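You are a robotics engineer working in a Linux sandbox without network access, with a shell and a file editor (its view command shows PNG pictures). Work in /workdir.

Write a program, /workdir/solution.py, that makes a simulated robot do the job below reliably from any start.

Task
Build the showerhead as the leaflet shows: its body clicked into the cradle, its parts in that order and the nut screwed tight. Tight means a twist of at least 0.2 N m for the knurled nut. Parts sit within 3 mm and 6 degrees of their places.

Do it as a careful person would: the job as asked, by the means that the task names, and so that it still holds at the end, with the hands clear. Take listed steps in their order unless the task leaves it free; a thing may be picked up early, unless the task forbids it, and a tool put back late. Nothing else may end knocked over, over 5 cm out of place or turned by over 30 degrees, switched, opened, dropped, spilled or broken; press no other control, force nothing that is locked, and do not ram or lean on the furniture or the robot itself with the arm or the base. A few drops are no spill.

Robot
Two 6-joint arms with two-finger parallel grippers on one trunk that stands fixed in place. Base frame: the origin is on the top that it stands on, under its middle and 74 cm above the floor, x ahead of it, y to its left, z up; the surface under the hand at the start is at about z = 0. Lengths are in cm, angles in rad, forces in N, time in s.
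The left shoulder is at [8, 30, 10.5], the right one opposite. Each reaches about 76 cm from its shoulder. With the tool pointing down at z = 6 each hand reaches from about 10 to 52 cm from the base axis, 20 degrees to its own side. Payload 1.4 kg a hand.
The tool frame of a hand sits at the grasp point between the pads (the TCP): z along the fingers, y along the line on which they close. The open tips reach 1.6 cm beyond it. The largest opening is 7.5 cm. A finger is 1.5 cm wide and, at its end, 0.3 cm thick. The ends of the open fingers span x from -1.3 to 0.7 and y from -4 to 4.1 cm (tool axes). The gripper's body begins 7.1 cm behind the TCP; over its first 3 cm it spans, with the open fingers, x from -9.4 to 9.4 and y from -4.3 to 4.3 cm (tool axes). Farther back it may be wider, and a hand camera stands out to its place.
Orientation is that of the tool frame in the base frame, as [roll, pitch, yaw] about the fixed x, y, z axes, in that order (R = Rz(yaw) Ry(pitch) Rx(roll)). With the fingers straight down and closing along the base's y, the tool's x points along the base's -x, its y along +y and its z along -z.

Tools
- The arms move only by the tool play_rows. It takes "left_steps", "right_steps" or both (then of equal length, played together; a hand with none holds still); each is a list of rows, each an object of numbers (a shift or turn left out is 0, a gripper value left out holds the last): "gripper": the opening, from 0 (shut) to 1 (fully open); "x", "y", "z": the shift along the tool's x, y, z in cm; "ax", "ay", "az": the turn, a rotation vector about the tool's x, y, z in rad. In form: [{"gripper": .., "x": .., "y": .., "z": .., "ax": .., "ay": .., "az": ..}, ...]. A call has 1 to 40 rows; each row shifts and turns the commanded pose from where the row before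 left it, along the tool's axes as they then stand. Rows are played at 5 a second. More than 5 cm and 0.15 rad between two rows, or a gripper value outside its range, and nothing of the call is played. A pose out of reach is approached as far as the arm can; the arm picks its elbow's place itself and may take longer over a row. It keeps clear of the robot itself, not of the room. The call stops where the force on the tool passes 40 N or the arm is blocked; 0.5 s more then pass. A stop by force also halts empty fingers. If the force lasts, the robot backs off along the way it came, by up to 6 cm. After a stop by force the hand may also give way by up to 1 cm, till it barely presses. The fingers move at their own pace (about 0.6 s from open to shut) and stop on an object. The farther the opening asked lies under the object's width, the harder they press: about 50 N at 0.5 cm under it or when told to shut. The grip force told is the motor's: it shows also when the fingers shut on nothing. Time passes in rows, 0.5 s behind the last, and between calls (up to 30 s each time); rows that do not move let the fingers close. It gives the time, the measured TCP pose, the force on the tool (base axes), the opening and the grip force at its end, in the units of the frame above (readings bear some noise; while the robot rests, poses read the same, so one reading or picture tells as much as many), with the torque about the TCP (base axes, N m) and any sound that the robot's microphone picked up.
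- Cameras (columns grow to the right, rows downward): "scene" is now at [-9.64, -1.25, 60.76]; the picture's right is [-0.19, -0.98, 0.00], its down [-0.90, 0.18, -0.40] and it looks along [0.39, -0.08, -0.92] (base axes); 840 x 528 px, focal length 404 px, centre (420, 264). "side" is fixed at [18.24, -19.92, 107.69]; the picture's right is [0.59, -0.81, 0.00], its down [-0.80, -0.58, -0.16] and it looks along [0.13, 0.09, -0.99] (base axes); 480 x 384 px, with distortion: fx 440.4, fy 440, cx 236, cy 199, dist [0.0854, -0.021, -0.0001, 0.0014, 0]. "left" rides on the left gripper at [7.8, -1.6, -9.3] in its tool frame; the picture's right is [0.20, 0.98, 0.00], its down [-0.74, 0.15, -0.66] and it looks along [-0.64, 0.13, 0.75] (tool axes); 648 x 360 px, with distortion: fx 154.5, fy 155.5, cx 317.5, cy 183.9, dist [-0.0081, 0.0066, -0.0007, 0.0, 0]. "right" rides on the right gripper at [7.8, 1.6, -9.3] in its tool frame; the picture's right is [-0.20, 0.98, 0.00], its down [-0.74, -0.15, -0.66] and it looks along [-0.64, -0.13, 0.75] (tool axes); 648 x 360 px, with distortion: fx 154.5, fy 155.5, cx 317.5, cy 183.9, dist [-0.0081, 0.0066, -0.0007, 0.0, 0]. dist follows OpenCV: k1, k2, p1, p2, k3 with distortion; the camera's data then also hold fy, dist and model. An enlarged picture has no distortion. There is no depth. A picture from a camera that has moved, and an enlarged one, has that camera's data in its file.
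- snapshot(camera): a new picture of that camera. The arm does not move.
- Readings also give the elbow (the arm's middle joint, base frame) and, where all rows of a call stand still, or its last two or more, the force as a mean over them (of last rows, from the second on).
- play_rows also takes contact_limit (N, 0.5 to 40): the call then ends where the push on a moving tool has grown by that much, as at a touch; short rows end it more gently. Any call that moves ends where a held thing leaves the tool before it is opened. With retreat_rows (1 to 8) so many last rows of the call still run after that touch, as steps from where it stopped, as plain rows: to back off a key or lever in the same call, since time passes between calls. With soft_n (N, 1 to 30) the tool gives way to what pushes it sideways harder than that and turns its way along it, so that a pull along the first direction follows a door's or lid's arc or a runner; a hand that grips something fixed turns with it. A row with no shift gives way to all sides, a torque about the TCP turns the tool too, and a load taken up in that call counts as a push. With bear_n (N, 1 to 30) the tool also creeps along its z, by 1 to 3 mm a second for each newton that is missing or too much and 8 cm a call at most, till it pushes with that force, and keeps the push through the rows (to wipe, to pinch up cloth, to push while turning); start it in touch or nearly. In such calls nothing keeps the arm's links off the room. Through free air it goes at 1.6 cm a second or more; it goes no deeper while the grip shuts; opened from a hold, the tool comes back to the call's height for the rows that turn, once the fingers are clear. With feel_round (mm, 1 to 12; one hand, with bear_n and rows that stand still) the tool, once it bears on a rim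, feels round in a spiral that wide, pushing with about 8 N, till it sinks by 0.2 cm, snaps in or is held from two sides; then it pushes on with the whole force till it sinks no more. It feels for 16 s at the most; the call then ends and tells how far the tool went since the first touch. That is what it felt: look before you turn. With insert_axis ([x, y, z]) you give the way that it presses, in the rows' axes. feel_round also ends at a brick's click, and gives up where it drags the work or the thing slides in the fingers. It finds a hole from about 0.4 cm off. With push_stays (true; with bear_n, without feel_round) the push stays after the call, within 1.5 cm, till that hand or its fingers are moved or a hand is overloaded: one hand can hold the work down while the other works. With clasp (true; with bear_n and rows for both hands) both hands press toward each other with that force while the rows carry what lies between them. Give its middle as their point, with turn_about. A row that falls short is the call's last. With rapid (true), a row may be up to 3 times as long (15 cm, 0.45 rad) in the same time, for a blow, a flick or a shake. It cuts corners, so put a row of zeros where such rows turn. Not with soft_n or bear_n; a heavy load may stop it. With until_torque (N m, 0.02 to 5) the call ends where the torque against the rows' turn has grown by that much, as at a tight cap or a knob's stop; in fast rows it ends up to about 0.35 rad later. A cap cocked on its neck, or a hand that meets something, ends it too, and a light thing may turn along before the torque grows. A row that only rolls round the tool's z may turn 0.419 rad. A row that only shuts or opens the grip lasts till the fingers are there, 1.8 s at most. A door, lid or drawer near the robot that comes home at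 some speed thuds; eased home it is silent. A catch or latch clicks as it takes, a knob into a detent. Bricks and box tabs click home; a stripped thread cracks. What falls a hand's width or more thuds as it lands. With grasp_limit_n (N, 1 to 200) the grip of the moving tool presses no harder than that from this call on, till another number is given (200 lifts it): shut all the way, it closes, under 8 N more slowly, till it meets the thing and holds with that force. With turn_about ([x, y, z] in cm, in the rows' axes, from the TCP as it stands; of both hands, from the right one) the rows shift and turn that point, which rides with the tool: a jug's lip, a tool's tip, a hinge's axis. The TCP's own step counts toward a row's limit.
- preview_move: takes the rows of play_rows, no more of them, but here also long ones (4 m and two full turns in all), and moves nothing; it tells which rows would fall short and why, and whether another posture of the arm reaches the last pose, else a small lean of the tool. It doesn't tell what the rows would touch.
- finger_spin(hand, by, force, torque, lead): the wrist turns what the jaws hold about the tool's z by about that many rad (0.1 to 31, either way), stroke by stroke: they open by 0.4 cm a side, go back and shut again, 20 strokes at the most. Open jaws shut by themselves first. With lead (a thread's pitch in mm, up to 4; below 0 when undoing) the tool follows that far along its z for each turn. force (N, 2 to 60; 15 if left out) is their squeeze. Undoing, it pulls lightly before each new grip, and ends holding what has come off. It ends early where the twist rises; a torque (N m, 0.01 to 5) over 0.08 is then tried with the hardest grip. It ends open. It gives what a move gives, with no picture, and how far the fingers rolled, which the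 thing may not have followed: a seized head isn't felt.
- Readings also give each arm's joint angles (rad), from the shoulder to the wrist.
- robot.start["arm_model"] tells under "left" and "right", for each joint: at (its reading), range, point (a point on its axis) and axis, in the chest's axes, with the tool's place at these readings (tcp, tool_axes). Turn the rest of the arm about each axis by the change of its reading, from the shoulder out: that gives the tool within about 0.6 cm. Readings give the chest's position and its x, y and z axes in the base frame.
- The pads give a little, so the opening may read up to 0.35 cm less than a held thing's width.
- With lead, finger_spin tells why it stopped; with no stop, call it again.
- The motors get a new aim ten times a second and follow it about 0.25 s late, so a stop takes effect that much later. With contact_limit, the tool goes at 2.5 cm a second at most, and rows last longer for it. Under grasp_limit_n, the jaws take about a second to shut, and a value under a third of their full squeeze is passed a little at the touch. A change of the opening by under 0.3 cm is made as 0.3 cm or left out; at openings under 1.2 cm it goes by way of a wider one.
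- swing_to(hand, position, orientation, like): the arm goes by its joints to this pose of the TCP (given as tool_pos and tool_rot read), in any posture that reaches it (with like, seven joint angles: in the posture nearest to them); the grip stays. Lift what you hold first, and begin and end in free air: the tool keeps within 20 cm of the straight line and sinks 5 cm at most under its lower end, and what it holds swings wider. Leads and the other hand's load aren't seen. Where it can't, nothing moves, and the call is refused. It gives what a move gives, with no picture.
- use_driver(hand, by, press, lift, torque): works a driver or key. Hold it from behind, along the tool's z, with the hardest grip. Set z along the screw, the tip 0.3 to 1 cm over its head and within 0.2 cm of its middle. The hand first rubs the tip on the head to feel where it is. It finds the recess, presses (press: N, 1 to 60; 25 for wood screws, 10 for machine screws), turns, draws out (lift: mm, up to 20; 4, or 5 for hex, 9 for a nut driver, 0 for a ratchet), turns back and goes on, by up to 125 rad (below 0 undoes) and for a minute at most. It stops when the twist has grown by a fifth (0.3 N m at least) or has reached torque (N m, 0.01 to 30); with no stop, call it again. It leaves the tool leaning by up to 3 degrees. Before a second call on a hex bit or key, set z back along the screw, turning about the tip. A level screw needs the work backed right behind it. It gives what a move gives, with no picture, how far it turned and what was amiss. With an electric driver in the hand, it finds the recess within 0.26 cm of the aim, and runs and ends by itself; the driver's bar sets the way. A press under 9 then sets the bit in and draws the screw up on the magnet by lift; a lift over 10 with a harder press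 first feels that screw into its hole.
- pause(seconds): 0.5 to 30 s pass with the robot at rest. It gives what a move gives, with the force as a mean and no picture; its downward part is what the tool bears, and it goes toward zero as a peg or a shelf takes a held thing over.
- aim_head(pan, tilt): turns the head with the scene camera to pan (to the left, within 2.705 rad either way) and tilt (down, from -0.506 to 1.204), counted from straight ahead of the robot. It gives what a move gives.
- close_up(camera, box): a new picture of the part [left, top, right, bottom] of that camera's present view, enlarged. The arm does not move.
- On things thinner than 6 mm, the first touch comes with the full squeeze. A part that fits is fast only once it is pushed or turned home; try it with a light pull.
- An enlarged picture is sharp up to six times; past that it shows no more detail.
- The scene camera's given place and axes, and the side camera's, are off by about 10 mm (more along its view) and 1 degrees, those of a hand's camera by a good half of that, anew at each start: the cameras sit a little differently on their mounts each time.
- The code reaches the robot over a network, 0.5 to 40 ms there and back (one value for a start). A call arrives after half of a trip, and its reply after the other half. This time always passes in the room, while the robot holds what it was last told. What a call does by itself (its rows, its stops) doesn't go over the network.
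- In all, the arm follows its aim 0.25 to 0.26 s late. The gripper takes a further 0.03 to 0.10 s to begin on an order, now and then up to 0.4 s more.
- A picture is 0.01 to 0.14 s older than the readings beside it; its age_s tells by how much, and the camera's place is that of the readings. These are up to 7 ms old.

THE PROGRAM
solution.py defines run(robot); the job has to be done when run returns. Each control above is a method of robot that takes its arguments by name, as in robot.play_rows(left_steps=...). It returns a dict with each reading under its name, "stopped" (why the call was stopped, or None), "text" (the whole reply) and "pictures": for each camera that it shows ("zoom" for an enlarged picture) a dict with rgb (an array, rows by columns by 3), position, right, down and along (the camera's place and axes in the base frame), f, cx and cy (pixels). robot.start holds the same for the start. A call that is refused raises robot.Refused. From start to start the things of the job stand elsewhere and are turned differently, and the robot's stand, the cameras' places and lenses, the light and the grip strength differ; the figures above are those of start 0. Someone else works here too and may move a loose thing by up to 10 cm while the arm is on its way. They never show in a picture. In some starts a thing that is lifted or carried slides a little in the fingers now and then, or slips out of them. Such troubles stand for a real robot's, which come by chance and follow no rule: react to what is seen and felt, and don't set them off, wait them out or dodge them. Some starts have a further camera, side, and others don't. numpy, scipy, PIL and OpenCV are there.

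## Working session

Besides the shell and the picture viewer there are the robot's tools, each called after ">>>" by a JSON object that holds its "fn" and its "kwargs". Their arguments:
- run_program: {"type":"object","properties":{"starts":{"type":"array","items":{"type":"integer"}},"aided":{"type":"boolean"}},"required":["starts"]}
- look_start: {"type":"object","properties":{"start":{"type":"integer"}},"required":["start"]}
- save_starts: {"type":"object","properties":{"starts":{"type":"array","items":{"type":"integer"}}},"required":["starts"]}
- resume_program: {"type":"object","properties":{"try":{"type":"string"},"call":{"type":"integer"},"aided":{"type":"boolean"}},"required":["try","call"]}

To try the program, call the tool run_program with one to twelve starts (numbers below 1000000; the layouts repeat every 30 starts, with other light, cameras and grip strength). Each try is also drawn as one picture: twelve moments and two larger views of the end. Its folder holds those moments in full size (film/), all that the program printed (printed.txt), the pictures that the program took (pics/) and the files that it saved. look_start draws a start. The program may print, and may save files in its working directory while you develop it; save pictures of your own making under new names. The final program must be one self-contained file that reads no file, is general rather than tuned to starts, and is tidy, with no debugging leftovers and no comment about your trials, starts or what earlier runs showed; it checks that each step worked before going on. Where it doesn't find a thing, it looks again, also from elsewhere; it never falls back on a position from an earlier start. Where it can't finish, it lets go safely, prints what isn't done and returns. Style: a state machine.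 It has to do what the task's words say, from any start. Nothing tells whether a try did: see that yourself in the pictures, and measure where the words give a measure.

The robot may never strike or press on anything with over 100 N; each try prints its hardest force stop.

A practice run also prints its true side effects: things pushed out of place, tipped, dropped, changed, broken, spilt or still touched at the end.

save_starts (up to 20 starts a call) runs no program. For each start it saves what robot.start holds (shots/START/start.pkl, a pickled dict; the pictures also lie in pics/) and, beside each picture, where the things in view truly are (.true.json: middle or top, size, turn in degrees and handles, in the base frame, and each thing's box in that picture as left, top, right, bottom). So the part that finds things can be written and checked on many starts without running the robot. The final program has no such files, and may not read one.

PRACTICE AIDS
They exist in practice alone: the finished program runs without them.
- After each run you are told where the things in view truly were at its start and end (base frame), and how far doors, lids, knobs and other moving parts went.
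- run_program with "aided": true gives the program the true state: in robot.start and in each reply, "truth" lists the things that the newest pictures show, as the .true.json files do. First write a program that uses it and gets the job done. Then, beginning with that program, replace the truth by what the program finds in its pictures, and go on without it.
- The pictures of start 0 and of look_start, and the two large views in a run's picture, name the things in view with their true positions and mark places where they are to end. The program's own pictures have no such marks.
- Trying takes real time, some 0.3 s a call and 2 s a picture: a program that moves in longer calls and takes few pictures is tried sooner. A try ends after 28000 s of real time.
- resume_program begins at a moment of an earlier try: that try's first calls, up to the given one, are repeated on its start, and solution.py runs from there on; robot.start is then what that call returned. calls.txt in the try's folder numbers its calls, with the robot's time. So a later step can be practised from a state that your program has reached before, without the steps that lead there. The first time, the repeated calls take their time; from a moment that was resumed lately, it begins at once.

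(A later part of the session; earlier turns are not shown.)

```bash
cd /workdir; cat src/40_vision.py src/50_room.py
```

```text
# ------------------------------------------------------------------ vision

BENCH_COLOUR = np.array([0.82, 1.0, 0.90])


def ramp(x, zero, one):
    return np.clip((x - zero) / (one - zero), 0, 1)


def tint_of(rgb, tint):
    """How much white-balanced colours are of the named tint, from 0 to 1."""
    r, g, b = np.moveaxis(rgb, -1, 0)
    total = r + g + b + 30
    green, warm, red = (g - 0.6 * r - 0.4 * b) / total, (r - b) / total, (r - g) / total
    if tint == "bench":
        return ramp(green, 0.014, 0.032) * ramp(abs(warm + 0.03), 0.12, 0.07)
    if tint == "wood":
        return ramp(red, 0.01, 0.04) * ramp(warm, 0.05, 0.1)
    if tint == "orange":
        return ramp(red, 0.1, 0.15)
    if tint == "blue":
        return ramp(warm, -0.09, -0.16)
    if tint == "bluish":
        return ramp((b - g) / total, 0.025, 0.05)
    if tint == "gold":
        return ramp((g - b) / total, 0.14, 0.21) * ramp(red, 0.17, 0.13)
    neutral = ramp(green, 0.032, 0.014) * ramp(abs(warm), 0.11, 0.07)
    if tint == "dark":
        return neutral * ramp(total, 330, 240)
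    others = {"metal": "gold", "paper": "wood"}
    return np.maximum(neutral, tint_of(rgb, others[tint])) if tint in others else neutral


# Colour differences that mark a tint's edge whatever the shadows do.
EDGE_SIGNALS = {"wood": (1, -1, 0), "orange": (1, -1, 0), "gold": (0.5, 0.5, -1),
                "blue": (-0.5, -0.5, 1), "bluish": (-0.3, -0.7, 1)}


def white_balance(picture):
    """Channel gains that give the bench its known colour."""
    rgb = cv2.blur(picture["rgb"], (5, 5))[::3, ::3].reshape(-1, 3).astype(np.float32) + 1
    rgb = rgb[(rgb[:, 1] > 60) & (rgb[:, 1] < 235)]
    chroma = rgb / rgb[:, 1:2]
    bench = chroma[chroma[:, 0] + chroma[:, 2] < 1.84]
    for _ in range(3):
        colour = np.median(bench if len(bench) else [BENCH_COLOUR], 0)
        bench = chroma[norm(chroma - colour) < 0.05]
    return (BENCH_COLOUR / colour).astype(np.float32)


@dataclass
class Fit:
    """A thing's pose as one picture shows it."""
    pose: np.ndarray
    share: float  # of its visible outline that was found
    information: np.ndarray  # on small motions in the thing's frame, without the prior


class View:
    """An undistorted picture and the camera's pose in the world."""

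    def __init__(self, picture, camera, gains):
        self.rgb = cv2.GaussianBlur(picture["rgb"].astype(np.float32), (0, 0), 0.8) * gains
        self.camera, self.f = camera, picture["f"]
        self.centre = np.array([picture["cx"], picture["cy"]]) - 0.5
        self.open = np.ones(self.rgb.shape[:2], np.float32)

    def project(self, points):
        local = apply(inv(self.camera), points)
        pixels = self.centre + self.f * local[..., :2] / np.maximum(local[..., 2:], 1.0)
        return np.where(local[..., 2:] > 1.0, pixels, -1e4)

    def scale(self, point):
        """Pixels to the centimetre at a point."""
        return self.f / max(apply(inv(self.camera), point)[2], 1.0)

    def sample(self, image, pixels):
        pixels = np.atleast_2d(np.clip(pixels, -1e4, 1e4).astype(np.float32))
        return cv2.remap(image, pixels.reshape(len(pixels), -1, 2), None, cv2.INTER_LINEAR).reshape(
            pixels.shape[:-1] + image.shape[2:])

    def hide(self, balls, margin=0.0):
        """Leave out what lies behind the hull of these spheres (x, y, z, radius)."""
        depth = apply(inv(self.camera), balls[:, :3])[:, 2]
        ahead = depth > np.maximum(1.2 * balls[:, 3], 1.0)
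        if ahead.any():
            radii = self.f * (balls[ahead, 3] + margin) / depth[ahead]
            rims = self.project(balls[ahead, :3])[:, None] + radii[:, None, None] * ring(1.0)[:, :2]
            cv2.fillConvexPoly(self.open, cv2.convexHull(rims.reshape(-1, 2).astype(np.int32)), 0)

    def tinted(self, points, tint, unseen=0.0):
        """The tint at world points; unseen where they are hidden or out of the picture."""
        pixels = self.project(points)
        seen = self.sample(self.open, pixels)
        return seen * tint_of(self.sample(self.rgb, pixels), tint) + (1 - seen) * unseen

    def spot(self, thing, centre, reach, yaws=(0.0,), z=0.0, count=3):
        """The best matches (score, pose) of a level thing within reach of centre."""
        layers = thing.layers()
        size = max(norm(points).max() for *_, points in layers)
        cell = 0.25 if size < 10 else 0.5
        border, half = int(size / cell) + 1, int(reach / cell)
        line = np.arange(-half - border, half + border + 1) * cell
        grid = np.stack(np.meshgrid(line + centre[0], line + centre[1], [z]), -1)[:, :, 0]
        scores = np.ones((len(yaws),) + grid.shape[:2], np.float32)
        for height, tint, points in layers:
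            layer = self.tinted(grid + height * UP, tint, 0.6 if tint == "bench" else 0.1).astype(np.float32)
            for score, yaw in zip(scores, yaws):
                kernel = np.zeros((2 * border + 1,) * 2, np.float32)
                columns, rows = np.rint(points @ rz(yaw)[:2, :2].T / cell).astype(int).T + border
                kernel[rows, columns] = 1
                score *= cv2.filter2D(layer, -1, kernel / kernel.sum())
        inner = np.s_[border:-border, border:-border]
        grid, best, turn = grid[inner], scores.max(0)[inner], scores.argmax(0)[inner]
        matches = []
        for _ in range(count):
            at = np.unravel_index(best.argmax(), best.shape)
            matches.append((float(best[at]), flat(*grid[at][:2], yaws[turn[at]], z)))
            best[norm(grid - grid[at]) < max(size, 3.0)] = 0
        return matches

    def _seek_edges(self, pixels, normals, reach, tint):
        """How far along each normal the tint's edge lies; NaN where there is none."""
        gap, steps = 6, int(2 * reach) + 1
        line = np.arange(-steps - gap, steps + gap + 1) / 2
        where = pixels[:, None] + line[:, None] * normals[:, None]
        colours, seen = self.sample(self.rgb, where), self.sample(self.open, where) > 0.99
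        change = colours[:, gap - 1:-gap - 1] - colours[:, gap + 1:1 - gap]
        slope = change @ np.float32(EDGE_SIGNALS[tint]) if tint in EDGE_SIGNALS else norm(change)
        inside = tint_of(colours, tint)
        before, behind = inside[:, :-2 * gap], inside[:, 2 * gap:]
        worth = np.sqrt(np.maximum(slope, 0)) * before * (1.2 - behind) * (slope > 2.5) * (before > 0.4)
        worth *= seen[:, :-2 * gap] * seen[:, 2 * gap:] * np.exp(-0.5 * (line[gap:-gap] / reach) ** 2)
        peaks = worth[:, 1:-1] * (slope[:, 1:-1] >= slope[:, :-2]) * (slope[:, 1:-1] > slope[:, 2:])
        rows, at = np.arange(len(pixels)), peaks.argmax(1)
        a, b, c = (slope[rows, at + i] for i in range(3))
        offsets = (at + 1 - steps + 0.5 * (a - c) / np.minimum(a - 2 * b + c, -1e-6)) / 2
        return np.where(peaks[rows, at] > 0, offsets, np.nan), behind[rows, at + 1] < 0.6

    def fit(self, thing, guess, spread, reach, frame=None):
        """Fits a thing's outline. spread is the guess's doubt (shift and turn, in frame or
        else in the thing's own), reach how far off (cm) the edges are first looked for."""
        frame = guess if frame is None else frame
        motion, prior = np.zeros(6), np.diag(1 / np.maximum(spread, 1e-5) ** 2)

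        def moved(x):
            return frame @ nudge(x) @ inv(frame) @ guess

        for shrink in (1, 0.7, 0.45, 0.3, 0.15, 0.1):
            T = moved(motion)
            span = np.clip(reach * shrink * self.scale(T[:3, 3]), 2.5, 60)
            found = []
            for points, along, out, tint in thing.outline(apply(inv(T), self.camera[:3, 3])):
                pixels, ahead, outside = (self.project(apply(T, points + 0.01 * d)) for d in (0, along, out))
                normals = unit(ahead - pixels)[:, ::-1] * (-1, 1)
                normals *= np.sign(((outside - pixels) * normals).sum(1))[:, None]
                found.append((points, pixels, normals, *self._seek_edges(pixels, normals, span, tint)))
            points, pixels, normals, offsets, clean = map(np.concatenate, zip(*found))
            hit = np.isfinite(offsets)
            errors, J = jacobian(lambda x: ((self.project(apply(moved(x), points)) - pixels)
                                            * normals).sum(1)[hit] - offsets[hit], motion)
            step, tolerance = np.zeros(6), max(0.6, span / 5)
            for widen in (3, 2, 1, 1, 1):
                misfit = (errors + J @ step) / (tolerance * widen)
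                weighted = J.T * np.where(clean[hit], 1, 0.4) / (2 * tolerance * (1 + misfit ** 2)) ** 2
                step = -np.linalg.solve(weighted @ J + prior, weighted @ errors + prior @ motion)
            motion = motion + step
        close = abs(errors + J @ step) < max(1.2, 0.05 * self.scale(T[:3, 3]))
        visible = max((self.sample(self.open, pixels) > 0.99).sum(), 0.3 * len(hit))
        return Fit(moved(motion), (close * np.where(clean[hit], 1, 0.7)).sum() / visible, weighted @ J)

    def roughness(self, points):
        """Fine contrast along paths of close points, relative to their brightness."""
        grey = self.sample(self.rgb, self.project(points)).mean(-1)
        return np.median(abs(grey - cv2.blur(grey, (9, 1)))) / (grey.mean() + 1)

    def handle_yaw(self, T, turns):
        """The turn about z that lays the body's handle on its bright streak, and the score."""
        start, end, height, radius = BODY.HANDLE
        x = np.linspace(start + 2, end - 3, 16)[:, None, None]
        scores = []
        for turn in turns:
            turned = T @ flat(0, 0, turn)
            eye = apply(inv(turned), self.camera[:3, 3]) - height * UP
            slant = np.arctan2(eye[1], eye[2])
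            angles = slant / 2 + np.linspace(-0.65, 0.65, 7)
            streak = radius * np.c_[0 * angles, np.sin(angles), np.cos(angles)]
            beside = np.outer([-2.4, -1.8, 1.8, 2.4], [0, np.cos(slant), -np.sin(slant)])
            on, off = (self.tinted(apply(turned, x * (1, 0, 0) + height * UP + offsets), "grey", 0.4).mean()
                       for offsets in (streak, beside))
            scores.append(on * (1 - off))
        scores = np.array(scores)
        best = (scores > 0.93 * scores.max()) & (abs(wrap(turns - turns[scores.argmax()])) < 0.2)
        return np.angle(np.exp(1j * turns[best]).sum()), scores.max()


# ------------------------------------------------- obstacles and clearance

@dataclass
class Solid:
    """A convex obstacle, bounded by planes."""
    normals: np.ndarray
    offsets: np.ndarray

    def distance(self, points):
        return (self.normals @ points.T - self.offsets[:, None]).max(0)


@dataclass
class Balls:
    """An obstacle made of spheres (x, y, z, radius)."""
    balls: np.ndarray

    def distance(self, points):
        return (cdist(self.balls[:, :3], points) - self.balls[:, 3:]).min(0)


@dataclass
class Tube:
    """An upright, hollow wall."""
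    frame: np.ndarray
    inner: float
    outer: float
    top: float

    def distance(self, points):
        x, y, z = apply(inv(self.frame), points).T
        radius = np.hypot(x, y)
        return np.max([self.inner - radius, radius - self.outer, z - self.top], 0)


def distance_to(solids, points):
    return np.min([each.distance(points.reshape(-1, 3)) for each in solids], 0).reshape(points.shape[:-1])


def gap_to(solids, balls):
    """The least gap between solids and each group of spheres."""
    return (distance_to(solids, balls[..., :3]) - balls[..., 3]).min(-1)


def solid(T, normals, points):
    """The tightest solid with these face normals round points, all given in frame T."""
    normals = unit(np.asarray(normals, float)) @ T[:3, :3].T
    return Solid(normals, (apply(T, points) @ normals.T).max(0))


def block(T, lo, hi):
    return solid(T, np.r_[np.eye(3), -np.eye(3)[:2]], corners(lo, hi))


def placed(T, balls):
    """Spheres given in frame(s) T, in the outer frame."""
    centres = apply(T, balls[:, :3])
    return np.concatenate([centres, np.broadcast_to(balls[:, 3:], centres.shape[:-1] + (1,))], -1)


def balls_of(part):
    """Groups of spheres that fill a part."""
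    if part is BODY:
        start, end, height, radius = part.HANDLE
        cup = np.r_[ring(part.radius - 1.2, 1.2), ring(part.radius - 1.2, part.RIM - 1.0)]
        return [np.c_[cup, [1.2] * len(cup)],
                np.linspace((start, 0, height, radius), (end - 1, 0, height, radius), 10)]
    radius = min(part.height, 1.0) / 2
    return [np.c_[ring(part.radius - radius, radius), [radius] * 12]]


def solids_of(thing, T):
    if thing is LEAFLET:
        prism = [(x, y, z) for x in (-thing.HALF, thing.HALF)
                 for y, z in ((thing.FRONT, 0), thing.TOP, (thing.BACK, 0))]
        facing = np.cross((1, 0, 0), thing.face(0, 1) - thing.face(0, 0))
        return [solid(T, [facing, (1, 0, 0), (-1, 0, 0), (0, 1, 0), UP], prism)]
    if thing is CRADLE:
        pegs = [(x, y, z, 0.65) for x, y in corners([-thing.PEG] * 2, [thing.PEG] * 2)
                for z in (1.8, 2.6, thing.PEG_TOP - 0.6)]
        return [block(T, thing.LO, thing.HI), block(T, (-8.6, -1.3, 0), (21.7, 1.3, 0.8)),
                block(T, (14.3, -3, 0), (17.4, 3, thing.PEG_TOP)), Balls(placed(T, np.array(pegs)))]
    if thing is BODY:
        return [Tube(T, 4.42, thing.radius, thing.RIM), Tube(T, 4.15, thing.radius, 4.5),
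                Tube(T, -9.0, 0.49, thing.TIP), Balls(placed(T, balls_of(thing)[1]))]
    return [Tube(T, -9.0, thing.radius, thing.height)]


def finger_balls():
    """Spheres along one tapering finger whose pad lies in the plane y = 0."""
    balls = []
    for depth in (0.1, 0.6, 1.2, 1.8, 2.4, 3.0, 3.6, 4.4, 5.6):
        radius = np.interp(depth, (0, 2, 3, 4, 6), (0.2, 0.56, 0.85, 1.25, 2.2)) / 2
        balls += [(x, radius, 1.6 - depth, radius)
                  for x in np.linspace(0.7 - radius, radius - 0.3 - depth, 2 + int(depth / 1.5))]
    return np.array(balls)


FINGER = finger_balls()
GRIPPER = np.array([(x, y, -6.8, 2.2) for x in (-1.2, -4.6, -8.0) for y in (-3.8, 0, 3.8)]
                   + [(-4.4, 0, z, 3.5) for z in (-10.5, -14.5, -18.5)])
HAND_CAMERA = np.array([(8.7, -1.8, -10.5, 1.9), (4.0, -1.0, -11.0, 1.2)])
MAST = np.r_[np.linspace((2.5, 0, 0, 2.9), (-14.8, 0, 50, 2.9), 20), [(-13, 0, 59, 9)]]
BASE_PLATE = (-3.8, -10, 0), (3.8, 10, 1.0)
MAST_FOOT = np.linspace((-0.45, 0, 0, 5.4), (-0.45, 0, 5.2, 5.4), 3)


def hand_balls(side, opening):
    """Groups of spheres that cover the hand, in the tool frame."""
    finger = FINGER + (0, opening / 2, 0, 0)
    return [finger, finger * (1, -1, 1, 1), GRIPPER, HAND_CAMERA * (1, side, 1, 1)]


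def link_balls(shoulder, elbow, end, wrist):
    """Groups of spheres that cover the upper arm and the forearm."""
    upper = [(shoulder + share * (elbow - shoulder), 4.1) for share in np.linspace(0.1, 0.85, 6)]
    fore = [(elbow + share * (end - elbow), radius)
            for share, radius in zip(np.linspace(0, 1, 5), (5.5, 5.5, 4.5, 4.0, 4.0))] + [((end + wrist) / 2, 3.8)]
    return [np.stack([np.insert(centre, 3, radius, -1) for centre, radius in link], -2) for link in (upper, fore)]


class Room:
    """Where things stand, and ways for an arm between them."""

    MARGIN = 2.0
    LEVERS = np.array([40, 35, 28, 22, 22, 10.0])  # cm of travel to the radian, joint by joint

    def __init__(self, arms):
        self.arms = arms
        self.places = {}
        self.walls = []
        self.bench = np.zeros((0, 3))
        self.clutter = BODY.TIP  # how tall a loose thing can be, wherever it has been put

    def on_bench(self, points):
        """Whether points lie over a part of the bench that has been seen."""
        return cdist(points.reshape(-1, 3)[:, :2], self.bench[:, :2]).min(1).reshape(points.shape[:-1]) < 3

    def obstacles(self, arm, ignore=(), parked=False):
        """All solids but this arm's own; with parked, the other arm is taken to be out of the way."""
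        solids = list(self.walls)
        for thing, T in self.places.items():
            if thing not in ignore:
                solids += solids_of(thing, T)
        for each in self.arms:
            solids.append(block(shift(*each.origin[:2]), *BASE_PLATE))
            if each is not arm:
                balls = each.base_ball if parked else np.concatenate([each.base_ball] + each.balls())
                solids.append(Balls(balls[balls[:, 3] > 0.5]))
        return solids

    def clearance(self, arm, angles, opening, solids, load=(), clutter=0.0):
        """The least gap between the arm at each row of angles and all else. Gaps to the
        robot itself count threefold. The gap to the bench counts less where clutter is to be
        passed over; else the fingers may come down to it."""
        upper, fore = link_balls(*arm.chain(angles)[:4])
        hand = placed(arm.true_pose(angles), np.concatenate(hand_balls(arm.side, opening) + list(load)))
        balls = np.concatenate([hand, fore, upper[:, 2:]], 1)
        heights = (balls[..., 2] - balls[..., 3])[:, 0 if clutter else 2 * len(FINGER):]
        bench = heights.min(1) * self.MARGIN / (self.MARGIN + clutter)
        folded = norm(hand[:, ::2, None, :3] - upper[:, None, :, :3]) - hand[:, ::2, None, 3] - upper[:, None, :, 3]
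        own = np.min([gap_to([Balls(arm.base_ball)], hand), gap_to([Balls(np.r_[MAST, MAST_FOOT])], balls),
                      folded.min((1, 2))], 0)
        return np.min([gap_to(solids, balls), bench, 3 * own], 0)

    def route(self, arm, goal, opening, load=(), ignore=()):
        """Joint angles of the corners of a clear way to goal. A load is kept level and low."""
        ends, solids = np.array([arm.angles, goal]), self.obstacles(arm, ignore)
        end_gaps = self.clearance(arm, ends, opening, solids, load, self.clutter)

        def clear(angles):
            away = cdist(angles * self.LEVERS, ends * self.LEVERS)
            needed = np.minimum((0.8 * end_gaps - 0.15 + 0.1 * away).min(1), self.MARGIN)
            gaps = self.clearance(arm, angles, opening, solids, load, self.clutter)
            return (gaps >= needed) & (arm.room(angles) > min(0.03, arm.room(ends).min() - 0.01))

        def passable(a, b):
            return clear(np.linspace(a, b, 2 + int(norm((b - a) * self.LEVERS) / 1.5))).all()

        if passable(*ends):
            return [goal]
        random = np.random.default_rng(0)
        above = np.concatenate([arm.true_inverse(shift(z=z) @ arm.true_pose(ends)) for z in (1.5, 3, 5, 8, 12)])
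        for wide in (0.6, 1.0, 1.8):
            scatter = wide * np.array((0.5, 0.4, 0.4, 0.03, 0.02, 0.6) if load else (0.6, 0.5, 0.5, 0.5, 0.3, 0.8))
            noise = random.normal(size=(600, 6)) * scatter * random.random((600, 1))
            noise[:, 3] -= noise[:, 1] + noise[:, 2]
            nodes = np.r_[above, ends[0] + np.clip(random.uniform(-0.2, 1.2, (600, 1)), 0, 1) * (goal - ends[0]) + noise]
            nodes = nodes[arm.room(nodes) > 0.03]
            nodes = np.r_[ends, nodes[clear(nodes)][:130]]
            toll = np.exp(arm.forward(nodes)[:, 2, 3] / 12) if load else np.ones(len(nodes))
            way = shortest_way((cdist(nodes * self.LEVERS, nodes * self.LEVERS) + 3) * (toll + toll[:, None]),
                               lambda i, j: passable(nodes[i], nodes[j]))
            if way:
                return list(nodes[way[1:]])
        raise Setback(f"the {arm.hand} arm finds no clear way")


def shortest_way(costs, passable, tries=500):
    """The cheapest chain of nodes from 0 to 1; links are tested only when they are wanted."""
    tested = set()
    for _ in range(tries):
        _, onward = dijkstra(costs, indices=1, return_predecessors=True)
        if onward[0] < 0:
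            break
        way = [0]
        while way[-1] != 1:
            way.append(onward[way[-1]])
        for i, j in zip(way, way[1:]):
            if (i, j) not in tested and not passable(i, j):
                costs[i, j] = costs[j, i] = 0
                break
            tested.add((i, j))
        else:
            return way
    return None
```

```bash
cd /workdir; cat src/60_arm.py src/65_cameras.py
```

```text
# ------------------------------------------------------------- arm control

class Rig:
    """The robot, its two arms' state and what it has heard."""

    def __init__(self, robot):
        self.robot = robot
        self.arms = [Arm(self, hand) for hand in ("left", "right")]
        self.sounds = []

    def call(self, name, **arguments):
        try:
            reply = getattr(self.robot, name)(**arguments)
        except self.robot.Refused as refusal:
            raise Setback(f"{name} was refused: {refusal}") from refusal
        self.sounds += [line for line in reply["text"].split("\n") if line.startswith("heard")]
        if "left_tool_pos" in reply:
            for arm in self.arms:
                arm.read(reply)
        return reply


class Arm(Kinematics):
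    """Moves one soft arm by aiming its joints past their friction."""

    STIFFNESS = np.array([80, 80, 80, 10, 10, 10.0])  # N m to the radian
    FULL_OPENING = 7.5

    def __init__(self, rig, hand):
        super().__init__(hand, rig.robot.start)
        self.rig = rig
        self.base_ball = np.array([[*self.origin[:2], 3.0, 9.2]])
        self.command = self.read_pose(rig.robot.start)
        self.angles, self.slack = self.inverse(self.command), np.zeros(6)
        self.read(rig.robot.start)

    def read(self, reply):
        self.reply = reply
        self.opening = reply[self.hand + "_gripper_width"]
        self.observe(self.read_pose(reply))

    def observe(self, nominal):
        angles = self.inverse(nominal)
        if np.isfinite(angles).all():
            self.slack = np.clip(self.slack - (angles - self.angles) / 0.003, -1, 1)
            self.angles = angles

    @property
    def pose(self):
        return self.true_pose(self.angles, self.slack)

    @property
    def aim(self):
        return self.inverse(self.command)

    @property
    def twist(self):
        """The torque about the vertical with which the nut or the like resists."""
        return self.reply[self.hand + "_wrist_torque"][2]

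    def balls(self):
        """Groups of spheres that cover the arm as it stands."""
        return link_balls(*self.chain(self.angles)[:4]) + [
            placed(self.pose, group) for group in hand_balls(self.side, self.opening)]

    def friction(self, angles):
        """How far each joint's aim can be off before it moves."""
        _, elbow, end, *_ = self.chain(angles)
        overhang = norm((end + elbow / 2 - 1.5 * self.origin)[:2])
        return np.array([6, 3 + 0.4 * overhang, 18, 15.5, 16, 12.5]) * 1e-3

    def sync(self):
        """Makes the commanded pose the measured one."""
        reply, self.command = self.reply, self.read_pose(self.reply)
        self.rig.call("swing_to", hand=self.hand, position=reply[self.hand + "_tool_pos"],
                      orientation=reply[self.hand + "_tool_rot"], like=reply[self.hand + "_joint angles"])

    def play(self, aims, hold=2, **options):
        """Aims the joints at each row of angles in turn."""
        rows, command = [], self.command
        for aim in aims:
            if not self.room(aim) > -0.04:
                raise Setback(f"a pose is out of the {self.hand} arm's reach")
            step = unnudge(inv(command) @ self.forward(aim))
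            count = 1 + int(max(norm(step[:3]) / 4.5, norm(step[3:]) / 0.135))
            for angles in np.linspace(self.inverse(command), aim, count + 1)[1:]:
                step = unnudge(inv(command) @ self.forward(angles))
                step = np.r_[step[:3].round(2), step[3:].round(4)]  # as fine as the robot takes them
                command = command @ nudge(step)
                rows.append((dict(zip(("x", "y", "z", "ax", "ay", "az"), step.tolist())), command))
        rows += [({}, command)] * hold
        for first in range(0, len(rows), 40):
            steps, commands = zip(*rows[first:first + 40])
            reply = self.rig.call("play_rows", **{self.hand + "_steps": list(steps)}, **options)
            self.command = commands[-1]
            if reply["stopped"] or "as far as the arm can" in reply["text"]:
                self.sync()
                raise Setback(reply["stopped"] or f"the {self.hand} arm fell short")

    def follow(self, path, **options):
        steps = np.diff(np.r_[[self.angles], path], axis=0)
        ways = np.clip(steps / (0.03 * abs(steps).max(1, keepdims=True) + 1e-9), -1, 1)
        self.play([angles + 0.9 * way * self.friction(angles) for angles, way in zip(path, ways)], **options)

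    def travel(self, corners):
        """Goes from corner to corner, straight in the joints."""
        for goal in corners:
            distance = norm(self.forward(goal)[:3, 3] - self.forward(self.angles)[:3, 3])
            count = 1 + int(max(abs(goal - self.angles).max() / 0.1, distance / 3))
            self.follow(np.linspace(self.angles, goal, count + 1)[1:], hold=1)

    def line(self, T, step=0.8, turn_step=0.08, **options):
        """Takes the tool straight to a pose."""
        start = self.pose
        way, turn = T[:3, 3] - start[:3, 3], rotvec(start[:3, :3].T @ T[:3, :3])
        count = 1 + int(max(norm(way) / step, norm(turn) / turn_step))
        self.follow(self.true_inverse(np.array([pose(start[:3, :3] @ rot(share * turn), start[:3, 3] + share * way)
                                                for share in np.linspace(0, 1, count + 1)[1:]])), **options)

    def offset(self, T):
        """The tool's shift and turn from a pose, and how the joints change them."""
        def error(angles):
            now = self.true_pose(angles, self.slack)
            return np.r_[now[:3, 3] - T[:3, 3], rotvec(now[:3, :3] @ T[:3, :3].T)]
        return jacobian(error, self.angles)

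    def settle(self, T, tolerance=0.06, tries=9):
        """Nudges the joints until the tool rests on a pose."""
        extra = np.zeros((2, 6))  # what each joint has fallen short by, in either direction
        for _ in range(tries):
            error, J = self.offset(T)
            turned = norm(error[3:]) > 0.015
            if norm(error[:3]) < tolerance and not turned:
                break
            wanted = -np.linalg.solve(J, error) * turned
            wanted[3:] *= abs(wanted[3:]) > 0.003
            wanted[:3] = -np.linalg.solve(J[:3, :3], error[:3] + J[:3, 3:] @ wanted[3:])
            wanted[:3] *= abs(wanted[:3]) * norm(J[:3, :3].T) > 0.45 * tolerance
            before, friction, way = self.angles, self.friction(self.angles), np.sign(wanted)
            which = (way > 0).astype(int), np.arange(6)
            idle = np.clip(self.aim - before, -friction / 2, friction / 2)
            self.play([before + np.where(way, wanted + way * (0.8 * friction + extra[which]), idle)])
            moved = (self.angles - before) * way
            short = abs(wanted) - moved
            extra[which] += np.where((moved < 0.0004) & (way != 0), np.maximum(short, 0.1 * friction), short)

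    def bear(self, T, force):
        """Pushes straight down with about this force, at the place and turn of pose T."""
        T = shift(z=self.pose[2, 3] - T[2, 3]) @ T
        angles = self.true_inverse(T)
        give = -force / 100 * self.offset(T)[1][2] / self.STIFFNESS
        aim = angles + give + 0.9 * np.clip(give / 0.003, -1, 1) * self.friction(angles)
        count = 1 + int(norm(self.forward(aim)[:3, 3] - self.command[:3, 3]) / 0.35)
        self.play(np.linspace(self.aim, aim, count + 1)[1:], hold=3)

    def relax(self):
        """Takes off whatever push or twist the arm is giving."""
        self.play([self.angles], hold=2)

    def grip(self, opening, force=200):
        """Opens or shuts the fingers and waits till they stand."""
        rows = [{"gripper": float(np.clip(opening / self.FULL_OPENING, 0, 1))}, {}]
        self.rig.call("play_rows", **{self.hand + "_steps": rows}, grasp_limit_n=force)
        for _ in range(6):
            before = self.opening
            if abs(before - opening) < 0.1:
                break
            self.rig.call("pause", seconds=0.5)
            if abs(self.opening - before) < 0.08:
                break


# ----------------------------------------------------------------- cameras

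@dataclass
class Sighting:
    """The cradle as one picture shows it."""
    state: tuple  # what the camera's pose follows from
    relative: np.ndarray  # the cradle's pose in the camera's frame
    weight: np.ndarray  # turns its misfit into standard deviations

    @classmethod
    def of(cls, state, view, fit, unsteadiness):
        """unsteadiness is the part of the camera's shift and turn that no model explains."""
        relative = inv(view.camera) @ fit.pose
        _, J = jacobian(lambda x: unnudge(inv(relative) @ nudge(x) @ relative), np.zeros(6))
        doubt = np.linalg.inv(fit.information + 1e-3 * np.eye(6)) + J * np.repeat(unsteadiness, 3) ** 2 @ J.T
        return cls(state, relative, np.linalg.inv(np.linalg.cholesky(doubt)))

    def misfit(self, camera, cradle):
        return self.weight @ unnudge(inv(self.relative) @ inv(camera) @ cradle)


def adjust(misfits, prior, spread):
    """Robust least squares. misfits(x) has a row for each sighting; gives x and its covariance."""
    x = np.zeros(len(prior))
    for tolerance in (1e3, 30, 10, 5, 5, 5):
        errors, J = jacobian(lambda x: misfits(prior + x * spread), x, 1e-4)
        weights = 1 / (1 + (norm(errors) / tolerance) ** 2)
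        errors, J = (errors * weights[:, None]).ravel(), (J * weights[:, None, None]).reshape(-1, len(x))
        covariance = np.linalg.inv(J.T @ J + np.eye(len(x)))
        x = x - covariance @ (J.T @ errors + x)
    return prior + x * spread, covariance * np.outer(spread, spread)


def given_pose(picture):
    axes = np.stack([picture["right"], picture["down"], picture["along"]], 1)
    return pose(Rotation.from_matrix(axes).as_matrix(), picture["position"])


class Camera:
    """Takes enlarged pictures of places in the world."""

    MASK_MARGIN = 0.0

    def __init__(self, rig, name):
        picture = rig.robot.start["pictures"][name]
        self.rig, self.name = rig, name
        self.size = np.array(picture["rgb"].shape[1::-1])
        self.f, self.centre = picture["f"], np.array([picture["cx"], picture["cy"]])
        self.gains = white_balance(picture)

    def pixels(self, camera, points):
        local = apply(inv(camera), points)
        return self.centre + self.f * local[..., :2] / np.maximum(local[..., 2:], 1.0)

    def picture(self, box):
        return self.rig.call("close_up", camera=self.name, box=[int(edge) for edge in box])["pictures"]["zoom"]

    def look(self, points=None):
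        """A view that takes in these points, or all there is; the robot's own parts are left out."""
        box = (0, 0, *self.size)
        if points is not None:
            pixels = self.pixels(self.pose, points)
            low = np.clip(pixels.min(0) - 6, 0, self.size - 40)
            box = (*low, *np.clip(pixels.max(0) + 6, low + 40, self.size))
        picture = self.picture(box)
        self.note(given_pose(picture))
        view = View(picture, self.pose, self.gains)
        for balls in [MAST, MAST_FOOT] + [group for arm in self.rig.arms for group in arm.balls()]:
            view.hide(balls, self.MASK_MARGIN)
        return view

    def look_round(self, T, radius, height):
        return self.look(apply(shift(*T[:3, 3]), np.r_[ring(radius), ring(radius, height)]))

    def sight_cradle(self, guess, doubt):
        """Finds the cradle's board within doubt (cm) of a guess."""
        view = self.look(apply(guess, corners(CRADLE.LO - (doubt + 1, doubt + 1, 0), CRADLE.HI + doubt + 1)))
        _, T = view.spot(CRADLE, guess[:2, 3], doubt, heading(guess) + np.linspace(-0.03, 0.03, 9) * doubt, count=1)[0]
        return view, view.fit(CRADLE, T, [2, 2, 2, 0.1, 0.1, 0.1], 1.2)


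class Head(Camera):
    """The scene camera."""

    MASK_MARGIN = 0.3
    PIVOT = np.array([-14.0, 0.0, 61.0])

    def __init__(self, rig):
        super().__init__(rig, "scene")
        self.given, self.seat = given_pose(rig.robot.start["pictures"]["scene"]), np.zeros(6)

    @property
    def pose(self):
        return self.given @ nudge(self.seat)

    def note(self, given):
        self.given = given

    def turn(self, pan, tilt):
        self.rig.call("aim_head", pan=float(np.clip(pan, -2.7, 2.7)), tilt=float(np.clip(tilt, -0.5, 1.2)))
        return self.look()

    def face(self, point, pan=0.0, tilt=0.0):
        x, y, z = point - self.PIVOT
        return self.turn(np.arctan2(y, x) + pan, np.arctan2(-z, np.hypot(x, y)) + tilt)

    def calibrate(self, cradle):
        """Learns how the camera sits from views of the cradle, and gives the cradle's pose."""
        sightings = []
        for pan, tilt in ((0, 0), (0.8, 0), (-0.8, 0), (0.4, -0.25), (-0.4, -0.25)):
            self.face(apply(cradle, (CRADLE.MIDDLE, 0, 0)), pan, tilt)
            view, fit = self.sight_cradle(cradle, 4.0)
            if fit.share > 0.5:
                sightings.append(Sighting.of((self.given,), view, fit, (0.03, 0.0007)))
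        if len(sightings) < 3:
            raise Setback("the head camera does not see the cradle well")
        x, _ = adjust(lambda x: np.array([s.misfit(s.state[0] @ nudge(x[:6]), flat(*x[6:])) for s in sightings]),
                      np.r_[np.zeros(6), cradle[:2, 3], heading(cradle)],
                      np.array([0.8, 0.8, 1.5, 0.02, 0.02, 0.02, 10, 10, 1]))
        self.seat = x[:6]
        return flat(*x[6:])


class HandCamera(Camera):
    """The camera on a gripper. Its views of the cradle teach the arm's true model."""

    MASK_MARGIN = 0.12
    UNSTEADINESS = (0.035, 0.001)

    def __init__(self, rig, arm):
        super().__init__(rig, arm.hand)
        self.arm, self.sightings = arm, []
        self.covariance = np.diag(arm.SPREAD ** 2)
        rig.call("pause", seconds=1.5)
        self.mount = inv(arm.read_pose(arm.reply)) @ given_pose(self.picture((0, 0, *self.size)))

    def pose_at(self, angles, slack, errors):
        return self.arm.true_pose(angles, slack, errors) @ self.mount @ nudge(errors[self.arm.SEAT])

    @property
    def pose(self):
        return self.pose_at(self.arm.angles, self.arm.slack, self.arm.errors)

    def note(self, given):
        self.arm.observe(given @ inv(self.mount))

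    def learn(self, view, fit, cradle):
        arm = self.arm
        self.sightings.append(Sighting.of((arm.angles, arm.slack), view, fit, self.UNSTEADINESS))
        angles, slack = map(np.array, zip(*(s.state for s in self.sightings)))
        arm.errors, self.covariance = adjust(
            lambda errors: np.array([s.misfit(camera, cradle) for s, camera
                                     in zip(self.sightings, self.pose_at(angles, slack, errors))]),
            arm.PRIOR, arm.SPREAD)

    def cradle_here(self, cradle, hidden):
        """The cradle's pose as the arm's model has it just here; hidden are spheres in the way."""
        view = self.look(apply(cradle, corners(CRADLE.LO - 1, CRADLE.HI + 1)))
        for balls in hidden:
            view.hide(balls, 0.2)
        fit = view.fit(CRADLE, cradle, [0.1, 0.1, 0.1, 0.003, 0.003, 0.003], 0.5, cradle @ shift(z=8))
        return fit.pose if fit.share > 0.4 else cradle

    def lookouts(self, cradle, count=4000):
        """Joint angles from which the whole cradle shows, clear of the fingers."""
        arm, random = self.arm, np.random.default_rng(1)
        middle = apply(cradle, (CRADLE.MIDDLE, 0, 0))
        places = middle + random.uniform((-14, -14, 10), (14, 14, 20), (count, 3))
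        yaw, tilt, roll = random.uniform((-1.7, -0.4, -0.45), (1.7, 0.7, 0.45), (count, 3)).T
        bearing = np.arctan2(*(middle - arm.origin)[1::-1])
        angles = arm.true_inverse(pose(rz(bearing) @ ry(-tilt) @ rx(roll) @ rz(yaw) @ DOWN, places))
        angles = angles[arm.room(angles) > 0.12]
        cameras = self.pose_at(angles, 0.0, arm.errors)
        pixels = self.pixels(cameras, corners(CRADLE.LO, CRADLE.HI) @ cradle[:3, :3].T + cradle[:3, 3]) / self.size
        framed = ((pixels > (0.12, 0.06)) & (pixels < (0.88, 0.66))).all((1, 2))
        return angles[framed & (norm(cameras[:, :3, 3] - middle) < 30)]

    def most_telling(self, lookouts):
        """The index of the lookout whose view would teach most."""
        errors = self.arm.errors
        here = inv(self.pose_at(lookouts, 0.0, errors))
        _, J = jacobian(lambda x: unnudge(here @ self.pose_at(lookouts, 0.0, x)), errors)
        J = J / np.repeat(self.UNSTEADINESS, 3)[:, None] / 2
        return np.linalg.slogdet(np.eye(6) + J @ self.covariance @ J.swapaxes(1, 2))[1].argmax()
```

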